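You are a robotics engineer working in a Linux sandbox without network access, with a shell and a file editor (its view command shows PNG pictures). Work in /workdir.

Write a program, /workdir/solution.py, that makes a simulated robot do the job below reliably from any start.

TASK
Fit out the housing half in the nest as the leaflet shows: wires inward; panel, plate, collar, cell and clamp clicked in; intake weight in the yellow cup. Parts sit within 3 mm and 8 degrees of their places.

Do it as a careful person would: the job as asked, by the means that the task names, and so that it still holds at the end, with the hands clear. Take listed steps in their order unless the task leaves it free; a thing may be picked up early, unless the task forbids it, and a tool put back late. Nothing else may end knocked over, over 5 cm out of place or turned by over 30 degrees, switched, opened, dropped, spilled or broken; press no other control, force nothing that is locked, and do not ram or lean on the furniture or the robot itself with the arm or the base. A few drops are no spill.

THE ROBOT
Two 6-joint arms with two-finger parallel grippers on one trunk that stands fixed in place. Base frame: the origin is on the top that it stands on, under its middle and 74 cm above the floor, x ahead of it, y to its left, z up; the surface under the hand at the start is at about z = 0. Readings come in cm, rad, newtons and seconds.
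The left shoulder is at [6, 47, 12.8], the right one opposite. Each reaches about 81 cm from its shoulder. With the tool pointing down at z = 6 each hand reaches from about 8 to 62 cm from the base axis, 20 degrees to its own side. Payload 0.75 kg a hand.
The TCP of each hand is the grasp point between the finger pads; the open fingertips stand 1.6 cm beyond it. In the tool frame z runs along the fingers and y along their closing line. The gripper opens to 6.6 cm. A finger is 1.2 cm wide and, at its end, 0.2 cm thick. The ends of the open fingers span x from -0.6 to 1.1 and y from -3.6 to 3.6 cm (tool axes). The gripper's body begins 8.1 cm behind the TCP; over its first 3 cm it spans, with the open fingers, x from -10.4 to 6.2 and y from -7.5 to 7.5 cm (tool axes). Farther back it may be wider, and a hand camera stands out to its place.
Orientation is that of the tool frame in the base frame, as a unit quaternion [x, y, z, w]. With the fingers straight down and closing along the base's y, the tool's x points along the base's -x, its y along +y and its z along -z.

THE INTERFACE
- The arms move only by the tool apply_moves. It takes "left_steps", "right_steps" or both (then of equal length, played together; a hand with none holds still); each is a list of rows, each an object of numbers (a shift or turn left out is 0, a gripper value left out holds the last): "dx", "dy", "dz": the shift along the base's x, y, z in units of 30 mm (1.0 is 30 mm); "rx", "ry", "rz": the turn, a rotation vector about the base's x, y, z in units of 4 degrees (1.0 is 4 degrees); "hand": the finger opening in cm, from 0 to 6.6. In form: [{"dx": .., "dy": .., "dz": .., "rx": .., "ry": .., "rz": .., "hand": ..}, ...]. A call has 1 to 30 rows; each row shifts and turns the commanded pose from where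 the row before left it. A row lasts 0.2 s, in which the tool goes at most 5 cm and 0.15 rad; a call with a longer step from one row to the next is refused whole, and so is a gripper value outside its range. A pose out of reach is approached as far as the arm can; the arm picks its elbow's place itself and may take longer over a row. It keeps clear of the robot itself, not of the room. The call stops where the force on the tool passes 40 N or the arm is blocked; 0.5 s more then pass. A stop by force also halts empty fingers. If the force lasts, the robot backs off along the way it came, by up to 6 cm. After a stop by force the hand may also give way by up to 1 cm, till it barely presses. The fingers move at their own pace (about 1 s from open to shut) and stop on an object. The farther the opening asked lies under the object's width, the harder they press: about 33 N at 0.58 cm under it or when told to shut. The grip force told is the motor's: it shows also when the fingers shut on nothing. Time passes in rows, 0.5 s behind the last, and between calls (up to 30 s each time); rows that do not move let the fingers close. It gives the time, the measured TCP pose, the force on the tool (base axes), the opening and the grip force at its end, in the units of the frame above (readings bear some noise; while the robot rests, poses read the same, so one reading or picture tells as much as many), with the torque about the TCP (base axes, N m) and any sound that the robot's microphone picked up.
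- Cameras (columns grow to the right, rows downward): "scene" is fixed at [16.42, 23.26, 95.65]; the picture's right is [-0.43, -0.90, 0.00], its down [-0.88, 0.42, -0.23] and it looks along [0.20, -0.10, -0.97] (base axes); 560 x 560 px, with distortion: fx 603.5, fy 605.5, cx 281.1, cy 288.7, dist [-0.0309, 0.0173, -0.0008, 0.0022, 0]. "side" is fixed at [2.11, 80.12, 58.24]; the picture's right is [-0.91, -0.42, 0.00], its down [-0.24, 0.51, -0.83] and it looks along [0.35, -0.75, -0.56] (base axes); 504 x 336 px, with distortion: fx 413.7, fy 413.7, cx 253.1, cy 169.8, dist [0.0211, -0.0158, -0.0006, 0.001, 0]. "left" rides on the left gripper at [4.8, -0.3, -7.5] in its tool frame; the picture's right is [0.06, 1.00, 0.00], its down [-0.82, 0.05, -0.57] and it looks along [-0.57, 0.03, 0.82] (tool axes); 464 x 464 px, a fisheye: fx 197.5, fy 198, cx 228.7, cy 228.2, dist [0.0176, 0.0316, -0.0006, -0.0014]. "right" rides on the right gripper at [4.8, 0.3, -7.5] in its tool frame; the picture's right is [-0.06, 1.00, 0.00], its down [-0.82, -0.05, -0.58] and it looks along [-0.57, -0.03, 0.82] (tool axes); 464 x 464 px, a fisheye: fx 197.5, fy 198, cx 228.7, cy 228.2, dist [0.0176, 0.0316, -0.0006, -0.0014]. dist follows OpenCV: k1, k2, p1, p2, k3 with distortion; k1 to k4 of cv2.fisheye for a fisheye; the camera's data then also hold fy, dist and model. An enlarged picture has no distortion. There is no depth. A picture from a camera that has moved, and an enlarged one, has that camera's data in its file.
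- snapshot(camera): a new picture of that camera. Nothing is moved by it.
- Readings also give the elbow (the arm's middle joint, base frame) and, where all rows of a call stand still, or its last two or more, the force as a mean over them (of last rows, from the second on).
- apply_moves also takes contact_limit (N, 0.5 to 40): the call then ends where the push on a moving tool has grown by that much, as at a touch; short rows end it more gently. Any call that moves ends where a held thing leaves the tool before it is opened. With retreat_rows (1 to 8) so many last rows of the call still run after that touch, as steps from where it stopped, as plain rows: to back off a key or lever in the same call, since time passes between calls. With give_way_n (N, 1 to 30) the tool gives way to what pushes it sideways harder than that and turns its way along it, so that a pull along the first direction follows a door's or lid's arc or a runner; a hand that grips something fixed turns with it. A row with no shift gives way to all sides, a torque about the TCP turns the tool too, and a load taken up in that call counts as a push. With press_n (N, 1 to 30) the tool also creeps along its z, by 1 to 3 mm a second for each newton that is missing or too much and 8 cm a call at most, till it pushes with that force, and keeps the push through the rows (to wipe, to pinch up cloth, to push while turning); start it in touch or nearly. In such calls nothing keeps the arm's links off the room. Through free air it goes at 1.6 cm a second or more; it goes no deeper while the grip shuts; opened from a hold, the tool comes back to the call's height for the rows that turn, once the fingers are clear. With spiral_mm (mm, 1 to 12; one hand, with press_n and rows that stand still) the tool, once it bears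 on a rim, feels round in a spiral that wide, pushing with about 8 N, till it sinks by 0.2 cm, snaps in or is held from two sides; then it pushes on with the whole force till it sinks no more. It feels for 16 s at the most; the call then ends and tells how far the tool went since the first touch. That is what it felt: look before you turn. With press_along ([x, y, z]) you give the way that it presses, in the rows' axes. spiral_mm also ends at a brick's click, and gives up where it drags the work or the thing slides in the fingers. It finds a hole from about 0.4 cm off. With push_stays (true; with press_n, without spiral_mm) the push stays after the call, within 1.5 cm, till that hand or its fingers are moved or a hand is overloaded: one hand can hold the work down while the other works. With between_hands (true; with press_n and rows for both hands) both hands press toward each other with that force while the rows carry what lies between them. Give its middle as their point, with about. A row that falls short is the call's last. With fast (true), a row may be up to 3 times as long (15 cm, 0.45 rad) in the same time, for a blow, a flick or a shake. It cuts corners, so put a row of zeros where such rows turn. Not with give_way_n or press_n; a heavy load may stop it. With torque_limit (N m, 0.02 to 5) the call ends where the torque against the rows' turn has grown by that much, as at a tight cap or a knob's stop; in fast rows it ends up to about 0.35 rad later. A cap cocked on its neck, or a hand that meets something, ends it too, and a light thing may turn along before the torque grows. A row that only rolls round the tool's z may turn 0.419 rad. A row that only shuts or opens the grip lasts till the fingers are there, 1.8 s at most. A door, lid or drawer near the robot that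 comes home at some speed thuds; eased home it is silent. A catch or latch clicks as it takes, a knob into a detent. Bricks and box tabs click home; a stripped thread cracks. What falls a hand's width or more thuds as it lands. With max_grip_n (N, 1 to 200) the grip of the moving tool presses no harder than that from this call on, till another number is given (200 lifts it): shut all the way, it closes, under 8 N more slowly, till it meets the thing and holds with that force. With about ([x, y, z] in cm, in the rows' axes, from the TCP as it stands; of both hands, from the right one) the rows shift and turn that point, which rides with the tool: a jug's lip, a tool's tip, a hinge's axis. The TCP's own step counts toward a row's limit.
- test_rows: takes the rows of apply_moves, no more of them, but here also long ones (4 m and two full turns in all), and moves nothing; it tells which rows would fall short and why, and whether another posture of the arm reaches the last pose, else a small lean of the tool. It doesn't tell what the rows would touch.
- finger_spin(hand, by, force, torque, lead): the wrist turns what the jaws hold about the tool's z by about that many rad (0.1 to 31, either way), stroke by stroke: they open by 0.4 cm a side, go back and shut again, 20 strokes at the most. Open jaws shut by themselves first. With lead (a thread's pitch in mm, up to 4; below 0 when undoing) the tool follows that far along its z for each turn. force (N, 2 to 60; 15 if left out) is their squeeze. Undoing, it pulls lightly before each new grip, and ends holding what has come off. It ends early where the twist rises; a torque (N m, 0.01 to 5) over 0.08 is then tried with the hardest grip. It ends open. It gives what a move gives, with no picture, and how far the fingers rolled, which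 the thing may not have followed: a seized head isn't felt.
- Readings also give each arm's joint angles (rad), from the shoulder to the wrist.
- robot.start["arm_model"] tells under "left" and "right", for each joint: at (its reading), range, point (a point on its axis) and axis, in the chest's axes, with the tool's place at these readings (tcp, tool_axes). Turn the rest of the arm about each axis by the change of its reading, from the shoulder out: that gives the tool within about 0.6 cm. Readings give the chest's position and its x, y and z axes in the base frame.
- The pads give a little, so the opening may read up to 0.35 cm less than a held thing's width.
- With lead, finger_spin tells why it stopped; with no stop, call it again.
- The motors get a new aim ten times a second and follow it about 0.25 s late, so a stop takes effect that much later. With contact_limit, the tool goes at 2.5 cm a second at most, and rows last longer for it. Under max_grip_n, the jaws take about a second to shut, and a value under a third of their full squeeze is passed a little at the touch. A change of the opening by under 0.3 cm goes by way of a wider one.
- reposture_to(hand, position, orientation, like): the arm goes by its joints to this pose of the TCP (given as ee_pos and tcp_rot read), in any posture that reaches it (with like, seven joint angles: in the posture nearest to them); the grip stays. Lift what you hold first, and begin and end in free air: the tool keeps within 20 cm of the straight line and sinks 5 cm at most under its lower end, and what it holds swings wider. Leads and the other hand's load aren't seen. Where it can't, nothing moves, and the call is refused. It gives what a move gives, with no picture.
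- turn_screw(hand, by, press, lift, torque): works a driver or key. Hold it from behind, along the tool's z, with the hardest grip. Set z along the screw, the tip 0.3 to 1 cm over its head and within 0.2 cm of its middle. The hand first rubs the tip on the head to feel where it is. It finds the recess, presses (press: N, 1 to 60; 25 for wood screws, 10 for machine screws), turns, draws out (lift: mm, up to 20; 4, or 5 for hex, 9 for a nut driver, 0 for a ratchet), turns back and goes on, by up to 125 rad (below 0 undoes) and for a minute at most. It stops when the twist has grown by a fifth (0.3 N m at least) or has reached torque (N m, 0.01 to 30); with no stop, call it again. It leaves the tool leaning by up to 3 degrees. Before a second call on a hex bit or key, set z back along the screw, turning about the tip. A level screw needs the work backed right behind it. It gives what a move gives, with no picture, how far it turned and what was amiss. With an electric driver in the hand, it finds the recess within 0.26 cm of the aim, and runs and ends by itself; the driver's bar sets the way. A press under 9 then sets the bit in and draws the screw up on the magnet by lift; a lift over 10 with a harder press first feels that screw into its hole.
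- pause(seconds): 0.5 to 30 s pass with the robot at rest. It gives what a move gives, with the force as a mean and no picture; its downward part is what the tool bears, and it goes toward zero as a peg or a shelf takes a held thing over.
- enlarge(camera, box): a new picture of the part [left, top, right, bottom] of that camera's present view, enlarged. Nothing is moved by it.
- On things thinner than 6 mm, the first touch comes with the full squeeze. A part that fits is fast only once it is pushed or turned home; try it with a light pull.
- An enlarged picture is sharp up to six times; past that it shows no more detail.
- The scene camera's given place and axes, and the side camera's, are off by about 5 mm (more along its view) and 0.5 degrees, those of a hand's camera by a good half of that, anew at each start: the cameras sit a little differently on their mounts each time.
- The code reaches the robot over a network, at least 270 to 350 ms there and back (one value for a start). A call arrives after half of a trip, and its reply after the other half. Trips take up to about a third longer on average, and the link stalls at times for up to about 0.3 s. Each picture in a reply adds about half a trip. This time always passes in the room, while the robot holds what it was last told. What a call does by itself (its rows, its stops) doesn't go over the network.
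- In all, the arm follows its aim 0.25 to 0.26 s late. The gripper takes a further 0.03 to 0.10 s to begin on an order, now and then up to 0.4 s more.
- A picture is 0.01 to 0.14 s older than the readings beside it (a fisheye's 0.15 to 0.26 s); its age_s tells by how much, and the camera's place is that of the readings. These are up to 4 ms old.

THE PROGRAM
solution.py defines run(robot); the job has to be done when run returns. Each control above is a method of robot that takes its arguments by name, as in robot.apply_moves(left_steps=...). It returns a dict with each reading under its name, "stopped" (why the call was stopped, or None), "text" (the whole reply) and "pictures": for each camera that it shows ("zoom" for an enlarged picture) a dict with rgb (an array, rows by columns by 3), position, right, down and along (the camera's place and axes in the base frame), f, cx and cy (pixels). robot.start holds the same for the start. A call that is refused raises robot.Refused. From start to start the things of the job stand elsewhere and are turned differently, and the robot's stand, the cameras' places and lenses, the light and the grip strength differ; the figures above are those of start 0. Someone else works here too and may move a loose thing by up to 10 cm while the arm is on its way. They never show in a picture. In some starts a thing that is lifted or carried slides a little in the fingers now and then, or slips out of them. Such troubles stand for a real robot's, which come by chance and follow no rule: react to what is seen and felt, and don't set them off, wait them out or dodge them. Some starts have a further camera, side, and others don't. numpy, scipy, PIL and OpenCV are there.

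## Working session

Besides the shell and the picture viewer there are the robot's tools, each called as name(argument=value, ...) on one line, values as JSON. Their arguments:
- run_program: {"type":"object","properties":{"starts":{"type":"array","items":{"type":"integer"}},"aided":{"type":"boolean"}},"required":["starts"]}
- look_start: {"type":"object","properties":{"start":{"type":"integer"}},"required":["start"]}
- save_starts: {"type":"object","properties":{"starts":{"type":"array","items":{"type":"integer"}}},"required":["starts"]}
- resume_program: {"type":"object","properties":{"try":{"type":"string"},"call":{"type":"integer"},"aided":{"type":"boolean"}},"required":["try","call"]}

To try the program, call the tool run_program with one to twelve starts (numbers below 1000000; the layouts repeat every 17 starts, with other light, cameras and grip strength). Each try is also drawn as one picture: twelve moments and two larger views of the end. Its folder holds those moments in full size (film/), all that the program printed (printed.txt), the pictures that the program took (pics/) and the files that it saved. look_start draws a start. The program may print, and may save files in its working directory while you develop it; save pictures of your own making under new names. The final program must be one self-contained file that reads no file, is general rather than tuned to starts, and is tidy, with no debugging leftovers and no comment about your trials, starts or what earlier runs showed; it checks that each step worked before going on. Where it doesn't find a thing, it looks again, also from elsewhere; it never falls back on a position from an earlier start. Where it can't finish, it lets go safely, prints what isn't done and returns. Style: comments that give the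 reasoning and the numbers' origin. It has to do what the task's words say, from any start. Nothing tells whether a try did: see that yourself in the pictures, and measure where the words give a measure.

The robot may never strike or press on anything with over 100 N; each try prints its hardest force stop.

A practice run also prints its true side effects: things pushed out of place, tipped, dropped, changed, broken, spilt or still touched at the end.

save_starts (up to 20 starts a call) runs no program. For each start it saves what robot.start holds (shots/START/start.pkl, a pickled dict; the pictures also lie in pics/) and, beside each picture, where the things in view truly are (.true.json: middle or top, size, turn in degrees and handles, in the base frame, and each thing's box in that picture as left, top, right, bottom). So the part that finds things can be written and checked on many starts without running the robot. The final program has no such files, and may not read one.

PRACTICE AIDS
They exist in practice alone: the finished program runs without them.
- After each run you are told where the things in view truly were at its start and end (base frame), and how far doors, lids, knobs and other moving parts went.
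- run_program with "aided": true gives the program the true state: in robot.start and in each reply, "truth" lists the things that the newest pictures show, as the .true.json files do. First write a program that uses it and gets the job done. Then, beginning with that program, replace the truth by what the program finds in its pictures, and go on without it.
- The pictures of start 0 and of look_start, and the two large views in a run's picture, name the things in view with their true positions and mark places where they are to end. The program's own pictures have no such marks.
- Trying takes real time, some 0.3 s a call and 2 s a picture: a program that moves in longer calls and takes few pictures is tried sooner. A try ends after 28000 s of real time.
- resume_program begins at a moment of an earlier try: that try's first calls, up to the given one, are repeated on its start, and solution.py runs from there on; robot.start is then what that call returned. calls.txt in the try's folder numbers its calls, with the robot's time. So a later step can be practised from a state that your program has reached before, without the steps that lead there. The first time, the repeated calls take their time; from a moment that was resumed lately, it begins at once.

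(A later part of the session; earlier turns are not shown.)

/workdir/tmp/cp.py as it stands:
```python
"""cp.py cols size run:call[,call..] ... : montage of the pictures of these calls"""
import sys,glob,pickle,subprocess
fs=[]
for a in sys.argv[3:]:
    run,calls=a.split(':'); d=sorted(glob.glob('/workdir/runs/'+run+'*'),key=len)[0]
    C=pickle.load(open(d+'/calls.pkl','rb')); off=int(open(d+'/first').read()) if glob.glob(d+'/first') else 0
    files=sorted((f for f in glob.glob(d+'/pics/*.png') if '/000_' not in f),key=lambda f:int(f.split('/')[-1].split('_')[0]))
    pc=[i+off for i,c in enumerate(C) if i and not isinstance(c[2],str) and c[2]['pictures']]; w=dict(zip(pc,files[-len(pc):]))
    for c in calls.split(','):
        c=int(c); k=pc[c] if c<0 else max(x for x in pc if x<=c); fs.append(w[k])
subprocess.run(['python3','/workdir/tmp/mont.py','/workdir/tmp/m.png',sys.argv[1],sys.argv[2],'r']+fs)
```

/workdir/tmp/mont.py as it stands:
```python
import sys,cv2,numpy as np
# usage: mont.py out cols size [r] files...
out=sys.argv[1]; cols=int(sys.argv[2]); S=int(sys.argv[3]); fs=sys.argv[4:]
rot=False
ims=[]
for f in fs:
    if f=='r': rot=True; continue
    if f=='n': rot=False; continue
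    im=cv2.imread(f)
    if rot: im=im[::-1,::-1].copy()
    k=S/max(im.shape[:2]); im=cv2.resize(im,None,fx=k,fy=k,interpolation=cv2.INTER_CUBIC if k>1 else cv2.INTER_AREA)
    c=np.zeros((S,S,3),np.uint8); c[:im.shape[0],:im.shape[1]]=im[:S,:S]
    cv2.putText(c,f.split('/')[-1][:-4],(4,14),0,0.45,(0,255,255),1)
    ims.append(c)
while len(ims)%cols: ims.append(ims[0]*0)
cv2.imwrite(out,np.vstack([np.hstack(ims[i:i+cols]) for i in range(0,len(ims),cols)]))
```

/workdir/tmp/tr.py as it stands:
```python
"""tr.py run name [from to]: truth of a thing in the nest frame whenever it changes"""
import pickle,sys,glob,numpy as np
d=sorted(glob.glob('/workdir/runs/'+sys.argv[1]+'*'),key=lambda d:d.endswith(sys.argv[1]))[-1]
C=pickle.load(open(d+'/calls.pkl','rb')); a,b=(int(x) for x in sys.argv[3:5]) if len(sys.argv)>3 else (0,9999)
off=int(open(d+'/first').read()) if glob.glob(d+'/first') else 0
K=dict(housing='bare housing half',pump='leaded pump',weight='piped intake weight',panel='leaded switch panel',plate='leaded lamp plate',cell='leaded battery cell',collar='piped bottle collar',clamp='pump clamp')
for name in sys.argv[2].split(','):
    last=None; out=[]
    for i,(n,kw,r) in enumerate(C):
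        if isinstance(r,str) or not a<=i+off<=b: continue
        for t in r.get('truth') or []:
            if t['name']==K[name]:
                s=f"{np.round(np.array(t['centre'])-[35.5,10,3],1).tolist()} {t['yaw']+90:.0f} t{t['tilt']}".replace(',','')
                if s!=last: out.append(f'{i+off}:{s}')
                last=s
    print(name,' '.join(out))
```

```bash
cd /workdir && ./PL 032_start4 panel 199 335 10 | grep -v "^[0-9]* panel" ; python3 tmp/tr.py 032_start4 housing 180 431 | cut -c1-500; python3 tmp/tr.py 032_start4 panel 290 431 | cut -c1-700
```

```text
199 DROP panel from [10.5 9.4 3.5] to [9.9 13.8 -1.3] -29 t5
199 seat_panel induced
200 fingers left 0 -> 0.0 tip [10.7 9.5 4.8 -0.3 24.9 177.8]
201 fingers left 1.3 -> 1.3 tip [10.7 9.5 4.8 -0.4 24.9 177.8]
212 plan panel [10.0 13.9 -1.4 -0.4 -3.9 -28.6]
212 plan left 5.6 tip [0. 0.3 -0.4] slant 4 0 goal [11. 9. -0. 0. 0. 0.]
222 fingers left 0 -> 5.5 tip [10.1 14.1 -1.6 -4.0 -0.9 61.2]
235 seat_panel the left hand has met something
236 fingers left 0 -> 5.5 tip [11.5 10. 0.2 -0.3 -0.0 90.1]
245 seat_panel the left hand has met something
246 fingers left 0 -> 5.5 tip [11.5 10.0 0.1 -0.7 -15.4 90.3]
254 fingers left 6.4 -> 6.4 tip [11.2 9.8 -0.1 0.0 -28.5 89.9]
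275 fingers left 0 -> 0.4 tip [11.5 9.2 1.2 -1.0 19.8 176.9]
279 DROP panel from [4.4 9.2 8.2] to [6.2 10.8 -1.6] 83 t90
279 seat_panel induced
280 fingers left 0 -> 0.0 tip [4.5 9.3 9.3 -0.3 24.7 179.5]
281 fingers left 1.3 -> 1.4 tip [4.5 9.3 9.4 -0.3 24.8 179.6]
292 plan panel [6.2 10.8 -1.7 -89.0 0.4 19.9]
292 plan left 3.3 tip [0.3 0. 0.] slant 1 0 goal [8. 15. -3. -90. 0. 0.]
300 fingers left 0 -> 3.3 tip [6.4 10.9 -1.7 -0.4 3.1 19.3]
318 fingers left 4.1 -> 4.1 tip [8.2 15.1 -2.6 -0.2 0.1 -1.8]
330 plan panel [7.8 14.8 -2.9 93.6 5.4 0.9]
330 seat_panel the panel lies out of the fingers' reach
330 plan panel [7.8 14.8 -2.9 93.6 5.4 0.9]
330 seat_panel the panel lies out of the fingers' reach
332 Not done: panel, plate
panel 199:
housing 180:[-6.0 0.0 -1.0] 0 t0 302:[-4.7 0.6 -0.8] -3 t6 306:[-4.5 0.6 -0.6] -2 t6 307:[-3.7 0.1 -0.4] 3 t7 310:[-4.3 2.9 -0.6] -3 t7 313:[-4.3 2.9 -0.7] -3 t7 319:[-4.3 2.9 -0.6] -3 t7
panel 290:[6.2 10.8 -1.6] 83 t90 293:[6.2 10.8 -1.6] 105 t90 296:[6.2 10.8 -1.6] 118 t90 297:[6.2 10.8 -1.6] 117 t90 298:[6.2 10.8 -1.6] 112 t90 299:[6.2 10.8 -1.6] 115 t90 300:[6.2 10.9 -1.5] 175 t90 301:[6.1 10.8 3.5] 91 t90 302:[8.0 14.7 0.1] 267 t90 304:[8.0 14.7 0.2] 266 t90 305:[7.8 14.6 -1.0] 260 t90 306:[7.9 14.6 -1.0] 261 t90 307:[8.0 14.9 -1.1] 266 t90 309:[8.0 14.9 -1.2] 266 t90 310:[8.1 15.3 -2.4] -78 t90 311:[8.0 15.3 -2.5] 206 t90 312:[8.0 15.3 -2.5] 77 t90 313:[8.1 15.2 -2.4] 227 t90 314:[7.9 15.2 -2.4] 213 t90 315:[8.1 15.2 -2.3] 229 t90 316:[7.9 15.1 -2.5] 211 t90 317:[8.0 15.1 -2.5] 211 t90 318:[8.0 15.0 -2.6] 1 t90 319:[7.8 14.9 -2.6] 29 t90
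```

```bash
cd /workdir && python3 tmp/cp.py 4 400 032_start4:286,304,322,324 032_start1:252,270,282,284
```

```text
(no output)
```

View /workdir/tmp/m.png

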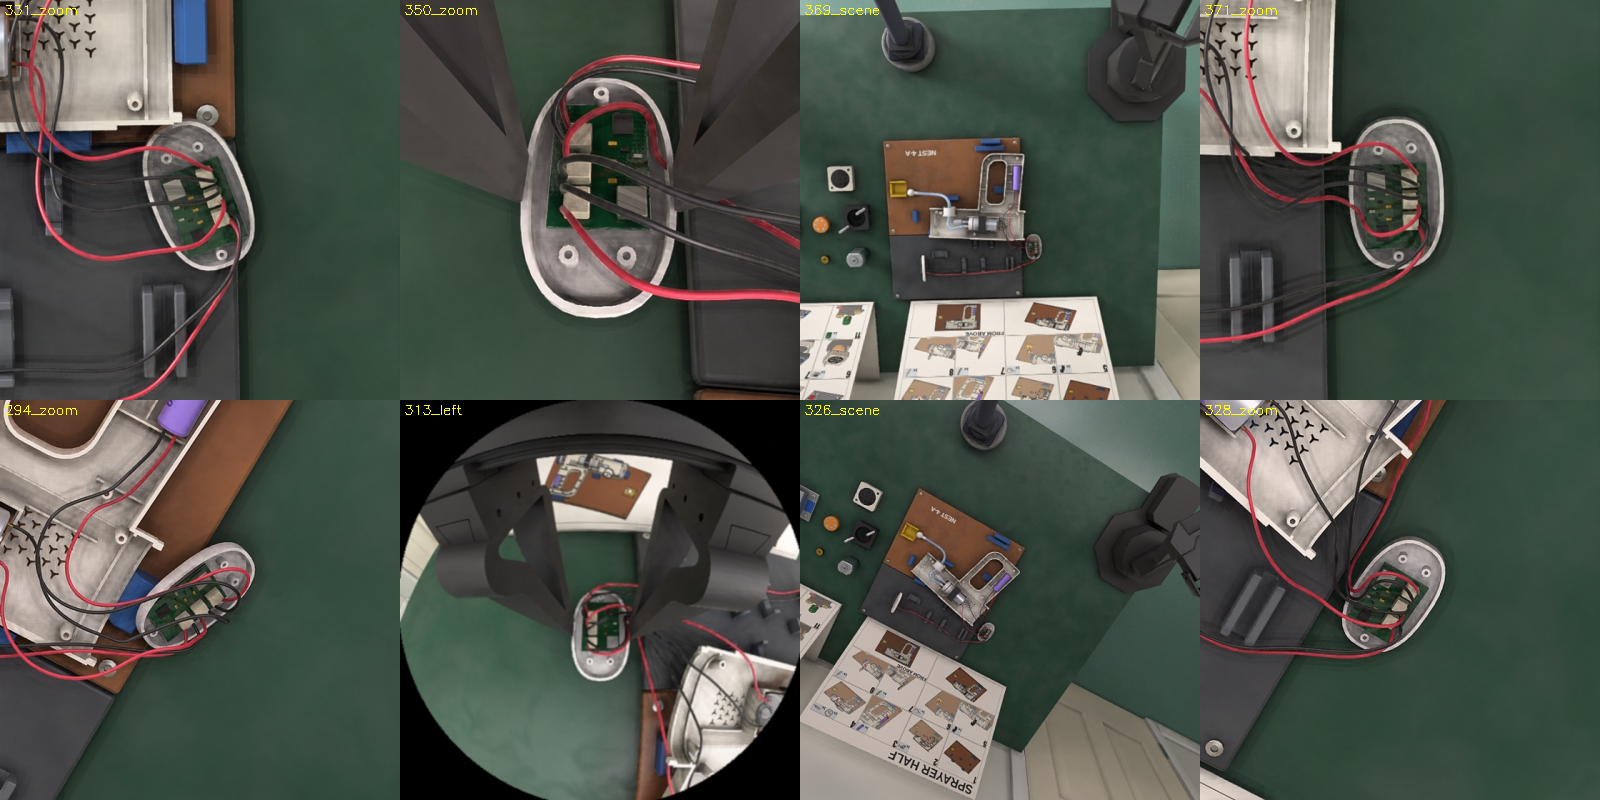

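```bash
cd /workdir && awk '$1>=302 && $1<=319' runs/032_start3/log.txt | grep -E "v[23] .*panel" | sed 's/  */ /g; s/housing [^|]*| //' | sort -k5 -r | cut -c1-90 | awk 'NR<3 || /v2/' ; python3 tmp/tr.py 032_start3 panel 301 324; for r in 032_start13; do ./PL $r panel 180 330 1200 | grep -v fingers; done; ./R 032_start9 --log >/dev/null; awk '$1>=217 && $1<=239' runs/032_start9/log.txt | grep -E "v3" | sed 's/  */ /g' | sort -k1,1n -k6,6r | awk '!s[$1]++'
```

```text
317 fit 228 v2 panel 0.99/205 [11.14 9.57 -0.04 -9.83 -3.85 -0.24] | nest 0.47/56 [ 0.02 0
313 fit 220 v3 panel 0.91/235 [ 11.2 9.62 -0.04 -10.22 -3.84 0.07]
panel 301:[11.2 9.6 0.0] -1 t11 319:[11.2 9.6 0.0] 0 t11 320:[10.9 9.7 2.5] 0 t10 321:[-1.9 11.5 2.8] -1 t6 322:[-1.9 11.6 2.8] -1 t6 324:[-1.9 11.6 2.9] -1 t6
181 DROP panel from [11. 9.5 2.3] to [10.4 13.1 -1.3] -15 t5
181 seat_panel induced
199 panel 0.99/189 [10.5 13.1 -1.4 -1.1 -5.2 -15.5] n0.96
202 panel 0.94/179 [10.5 13.1 -1.4 -1.6 -6.0 -15.4] n0.88
208 DROP panel from [4.7 9.7 7.6] to [6.5 16.3 -1.3] -24 t32
208 seat_panel induced
221 plan panel [6.6 16.2 -1.6 -29.8 4.5 -26.6]
221 plan left 5.6 tip [0. -0.2 -0.5] slant 16 15 goal [11. 9. -0. 0. 0. 0.]
225 panel 0.98/188 [6.5 16.3 -1.4 -31.3 4.1 -26.8] n0.55
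228 panel 0.97/195 [6.5 16.2 -1.4 -33.2 4.1 -26.9] n0.61
235 panel 0.91/172 [11.2 9.4 1.8 1.6 -0.1 0.5] n0.61
238 panel 0.88/167 [11.2 9.5 1.4 0.0 0.0 0.0] n0.60
258 panel 0.99/187 [11.0 9.5 -0.0 -4.2 2.1 -0.2] n0.60
261 panel 0.96/179 [11.0 9.5 0.0 -4.3 1.8 -0.2] n0.56
271 panel 0.78/53 [-2.2 11.7 3.5 0.1 -0.0 -0.3] n0.73
274 panel 0.31/22 [0.2 9.5 2.1 -0.1 -0.1 0.6] n0.77
277 panel 0.86/60 [0.1 9.6 0.9 -0.1 -0.0 0.4] n0.84
279 press 9 True off [-0.0 -0.0 0.1] F [2. -1.4 1.4]
294 DROP plate from [10.2 -9.8 2.6] to [10.1 -9.3 0.7] 3 t24
294 seat_plate induced
307 plan plate [9.7 -8.5 0.2 -39. -6.6 2.7]
307 plan left 5.6 tip [0. 0.4 -0.3] slant 20 20 goal [11. 9. -0. 0. 0. 0.]
panel 180:[10.4 13.1 -1.3] -15 t5 205:[10.2 13.2 2.6] -16 t4 206:[4.5 9.5 7.8] 0 t2 207:[6.5 16.3 -1.3] -24 t32 230:[6.3 16.3 -1.3] -24 t31 231:[6.2 16.3 3.1] -24 t32 232:[11.2 9.4 1.8] 1 t2 233:[11.2 9.4 1.9] 1 t2 236:[11.1 9.5 1.4] 0 t1 238:[11.2 9.5 1.4] 0 t1 239:[11.2 9.4 0.4] 0 t1 240:[11.0 9.5 0.3] 0 t1 241:[11.2 9.5 0.2] 0 t1 242:[11.1 9.5 0.0] 0 t4 263:[11.0 9.5 0.0] 0 t4 266:[11.0 9.6 0.0] 0 t8 267:[10.9 9.7 2.3] 0 t8 268:[-2.4 11.5 3.4] 0 t3 272:[0.1 9.4 2.0] 1 t3 275:[0.0 9.5 0.8] 0 t3 278:[-0.1 9.5 0.3] -1 t3 279:[-0.1 9.5 0.0] 0 t0
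230 fit 148 v3 panel 0.48/183 [ 1.73 13.7 -0.45 -31.02 -24.89 -32.72]
239 fit 156 v3 panel 0.58/152 [ -5.15 7.96 -1.8 -31.91 -0.87 -3.16]
```

```bash
cd /workdir && a=""; for r in 029_start6 029_start16 032_start2 032_start5 032_start7 032_start13 030_start4 030_start11; do n=$(awk '/STEP.*seat_panel/{f=1} f&&/press/{print $1; exit}' runs/$r/log.txt); [ -n "$n" ] && a="$a $r:$n"; done; echo $a; python3 tmp/cp.py 4 390 $a
```

```text
029_start6:178 029_start16:163 032_start2:200 032_start5:155 032_start7:204 032_start13:279 030_start4:275
```

View /workdir/tmp/m.png

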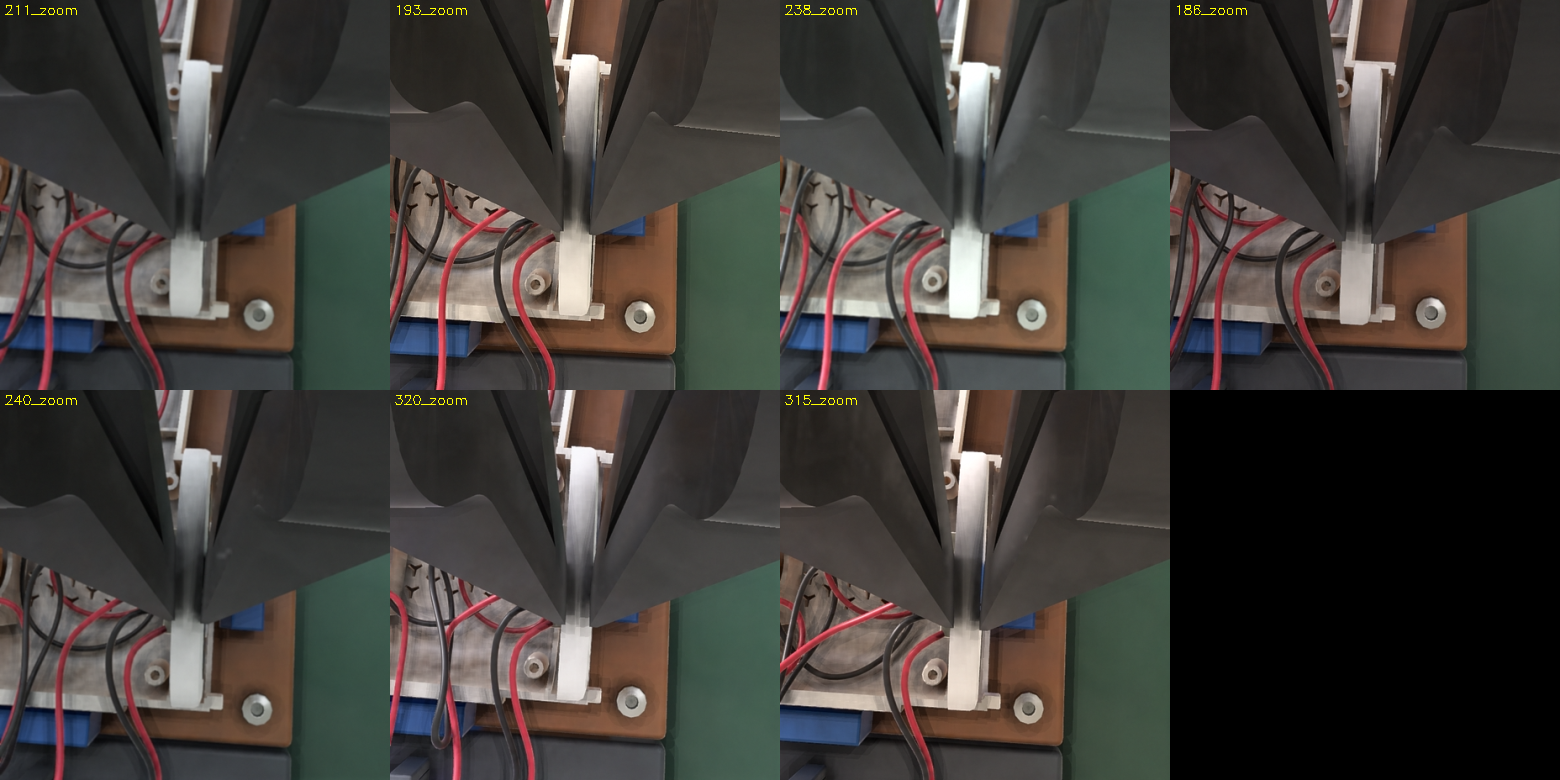

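```bash
cd /workdir && grep -nE "PRINT (seat_plate the|seat_plate a|seat_weight|faults)" runs/032_start{2,5,4,9,13}/log.txt | cut -d: -f1,3 | cut -c10-70; ./LL 032_start2 203 222 | tail -8; python3 tmp/tr.py 032_start2 plate 203 222; ./LL 032_start5 186 196 | tail -5;  ./LL 032_start4 135 150 | grep -v settle | head -14; python3 tmp/tr.py 032_start4 weight 130 175; python3 tmp/tr.py 032_start13 weight,housing 150 424 | cut -c1-600
```

```text
start2/log.txt:208 PRINT seat_plate the left hand has met som
start2/log.txt:341 PRINT faults []
start5/log.txt:185 PRINT seat_plate a pose is out of reach
start5/log.txt:270 PRINT faults []
start4/log.txt:178 PRINT seat_weight the fingers missed the w
start9/log.txt:148 PRINT seat_weight stopped in row 9 (left h
start13/log.txt:378 PRINT faults ['housing', 'weight']
start13/log.txt:421 PRINT faults []
217 fit 112 v2 plate 0.44/91 [11.27 -9.66 0.55 -17.74 -20.34 14.67]
217 fit 113 v2 plate 0.58/125 [11.49 -9.66 0.53 -14.04 18.27 -3.44]
217 fit 114 v2 plate 0.49/93 [10.83 -9.41 0.31 -3.03 -13.82 4.14]
217 fit 115 v2 plate 0.59/119 [11.44 -9.61 0.18 -5.06 13.27 -4]
217 fit 116 v2 plate 0.47/104 [11.31 -9.21 0.7 -4.8 -15.28 10.47]
217 fit 117 v2 plate 0.47/106 [11.47 -10.7 -0.71 123.22 7.11 -2.52]
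221 fit 120 v2 h0.49[-0.06 -0.09 -0.35] plate 0.63/102 [11.49 -9.72 0.31 -14.9 12.92 -1.1] n0.83
222 settle 1 [-0.15 0.05 0.17]
plate 203:[11.3 -9.5 0.0] 3 t5 207:[11.3 -9.3 0.0] 0 t12 208:[11.2 -9.5 0.0] 1 t4
190 fit 90 v2 h0.54[-0.15 -0.05 -1.38] plate 0.93/185 [10.14 -10.16 0.74 -0.94 6.35 3.54] n0.80
192 settle 2 [0.01 0.01 -0.4]
194 fit 93 v2 h0.55[-0.15 -0.04 -1.53] plate 0.99/199 [10.11 -10.18 0.72 -0.51 6.08 3.68] n0.82
195 settle 1 [-0.08 0.12 0.08]
196 fingers left 0 -> 0.39 tip [10.6 -10.04 1.66 0.6 19.11 -176.36]
139 fit 65 v1 clamp 0.89/92 [-7.06 21.09 -2.1 -0.01 0 -30.09]
139 fit 66 v1 clamp 0.63/65 [-7.01 21.16 -2.1 0 0.01 -33.85]
139 fit 67 v1 clamp 0.53/74 [-7.34 20.54 -2.2 90 -0.09 149.98]
139 fit 68 v1 clamp 0.61/62 [-7.01 21.17 -2.1 0.01 0 -26.57]
139 fit 69 v1 clamp 0.48/51 [-6.69 19.75 -2.1 0 0 59.94]
143 fit 71 v2 h0.72[0.03 0.02 -0.85] clamp 0.97/243 [-7.1 21.1 -2.1 -0.01 0 -29.28] n0.71
146 fit 78 v2 h0.76[0.01 -0.01 -0.91] clamp 0.83/245 [-7.1 21.08 -2.1 0.01 -0.01 -30.01] n0.53
148 fingers left 0 -> 3.56 tip [-7.11 21.3 -1.58 0.18 24.71 -119.89]
weight 130:[-5.7 -13.7 -1.3] 183 t0 162:[-5.8 -13.7 -1.3] 183 t1 163:[-5.8 -13.7 -1.3] 183 t0
weight 150:[-5.9 -13.7 -1.3] 180 t1 158:[-5.9 -13.7 -1.3] 180 t0 159:[-5.9 -13.7 -1.3] 180 t3 160:[-6.0 -13.5 -1.0] 180 t1 161:[-6.2 -13.5 -0.1] 179 t10 162:[-6.1 -13.5 -0.1] 180 t10 164:[-5.9 -13.6 -0.7] 181 t6 165:[-6.1 -13.5 -1.0] 181 t6 166:[-5.9 -13.6 -0.8] 181 t6 167:[-5.9 -13.6 -0.9] 181 t5 168:[-5.9 -13.6 -1.3] 180 t0 275:[-5.9 -13.6 -1.3] 182 t0 278:[-5.9 -13.6 -1.3] 183 t0 279:[-5.9 -13.6 -1.3] 182 t0 364:[-6.1 -13.4 -1.3] 183 t2 365:[-6.1 -13.4 -1.3] 183 t1 366:[-6.2 -13.4 -1.3] 182 t1 369:[-6.3 -13.5 -1.3] 181 t0 370:[-6.3 -13.4 -1.3] 181 t0 371:[-6.3 -13.4 -1.3] 181 t1 372:[-6.3 -
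housing 150:[-6.0 0.0 -1.0] 0 t0 160:[-5.9 0.0 -1.0] 0 t0 161:[-5.9 0.1 -1.0] 0 t0 275:[-6.1 0.2 -1.0] -1 t0 278:[-6.1 0.1 -1.0] -1 t0 279:[-6.1 0.1 -1.0] 0 t0 364:[-6.2 0.3 -0.8] -2 t1 365:[-6.2 0.3 -0.9] -2 t1 369:[-6.1 0.2 -1.0] -2 t0 370:[-6.2 0.2 -1.0] -2 t0 371:[-6.2 0.3 -0.9] -2 t1 372:[-6.1 0.2 -1.0] -2 t0 387:[-6.2 0.3 -1.0] -2 t0 388:[-6.0 -0.1 -0.6] 0 t0 390:[-6.0 0.0 -0.7] 0 t0 391:[-6.0 -0.1 -1.0] 0 t0
```

```bash
cd /workdir && ./LL 032_start2 201 208; python3 tmp/tr.py 032_start2 plate 190 208;  ./LL 032_start5 172 186 | grep -v "v3" | tail -6; ./LL 032_start4 163 195 | grep -v "v3" | cut -c1-120| head -20; ./LL 032_start13 152 172 | cut -c1-120
```

```text
201 fingers left 1.37 -> 1.36 tip [0.39 9.48 1.17 0.48 24.78 -179.71]
202 STEP seat_plate
206 fit 105 v2 h0.56[-0.04 -0.07 -0.52] plate 0.98/193 [11.29 -9.5 0 0.28 0.01 3.18] n0.75
208 PRINT seat_plate the left hand has met something
plate 190:[11.3 -9.5 0.0] 3 t5 207:[11.3 -9.3 0.0] 0 t12 208:[11.2 -9.5 0.0] 1 t4
172 fingers left 0 -> 0.0 tip [10.41 -9.67 3.77 -0.42 24.44 -177.72]
173 fingers left 1.27 -> 1.3 tip [10.43 -9.63 3.83 -0.54 24.55 -177.75]
184 plan plate [10.16 -10.15 0.76 -2.39 6.43 2.69]
184 plan left 5.64 tip [0 0.2 -0.5] slant 19 15 goal [11 -9 0 0 0 0]
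185 TEXT None left hand out of reach, approached as far as the arm can: row 8 (row 8: the arm is stretched; short by 0.3 cm and 0.052 rad)
185 PRINT seat_plate a pose is out of reach
163 fingers left 4.4 -> 4.33 tip [0.1 1.51 0.87 -0.17 24.1 -90.77]
164 STEP seat_housing
165 STEP seat_weight
168 fit 85 v2 h0.88[-0.03 -0.07 -0.39] weight 0.68/60 [-5.76 -14.29 -1.27 0 0 1.98] n0.94
168 plan weight [-5.76 -14.29 -1.27 0 0 1.98]
168 plan left 0.62 tip [0 2.9 -0.2] slant 5 5 goal [-6 -14 -1 0 0 0]
172 fit 87 v2 h0.88[-0.03 -0.03 -0.19] weight 0.70/51 [-5.75 -14.22 -1.27 0 0 0.48] n0.95
173 settle 1 [-0.16 0.13 -0.15]
175 fit 89 v2 h1.00[-0.02 -0.04 -0.29] weight 0.65/51 [-5.76 -14.2 -1.27 0 0 -0.33] n0.93
177 settle 2 [-0.03 -0.02 0.18]
178 fingers left 0 -> 0.01 tip [-5.67 -11.3 -1.25 -0.3 5.09 89.99]
178 PRINT seat_weight the fingers missed the weight
179 fingers left 0 -> 0.01 tip [-5.66 -11.31 -1.24 -0.3 5.09 89.98]
180 fingers left 1.42 -> 1.4 tip [-5.73 -11.34 -1.23 -0.14 5.26 90.08]
185 fit 91 v2 h0.90[-0.04 -0.06 -0.28] weight 0.71/61 [-5.92 -14.27 -1.27 0 0 1.06] n0.96
185 STEP seat_panel
189 fit 93 v2 h0.77[-0.07 -0.03 -0.54] panel 0.98/196 [11.17 9.41 -0.03 -0.04 0 -2.7] n0.50
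191 settle 2 [-0.04 -0.01 0]
193 fit 95 v2 h0.66[-0.06 0 -0.44] panel 0.99/193 [11.18 9.42 -0.03 0.4 -0.01 -2.78] n0.55
194 settle 1 [-0.06 0.11 -0.01]
154 fit 67 v2 h0.88[0.02 -0.02 0.23] weight 0.71/52 [-5.87 -14.23 -1.27 0 0 -0.21] n0.94
155 settle 1 [-0.1 0.07 -0.12]
157 fit 69 v2 h0.92[0.03 -0.01 0.21] weight 0.71/55 [-5.9 -14.23 -1.27 0 0 -1.3] n0.94
158 settle 1 [-0.07 0.04 -0.02]
159 fingers left 0 -> 0.48 tip [-5.91 -11.26 -1.44 0.2 5.04 88.98]
163 fit 71 v2 h0.67[0.07 0.09 0.52] weight 0.60/49 [-6.16 -14.01 -0.18 0.24 0.01 -0.76] n0.92
167 settle 4 [0.01 -0.06 0.09]
168 fingers left 1.42 -> 1.47 tip [-5.98 -11.15 -1.25 -0.02 5.11 90.28]
171 fit 73 v2 h0.89[0.07 0.09 0.53] weight 0.68/50 [-5.82 -14.13 -1.27 0 0 -0.43] n0.93
171 STEP seat_panel
```

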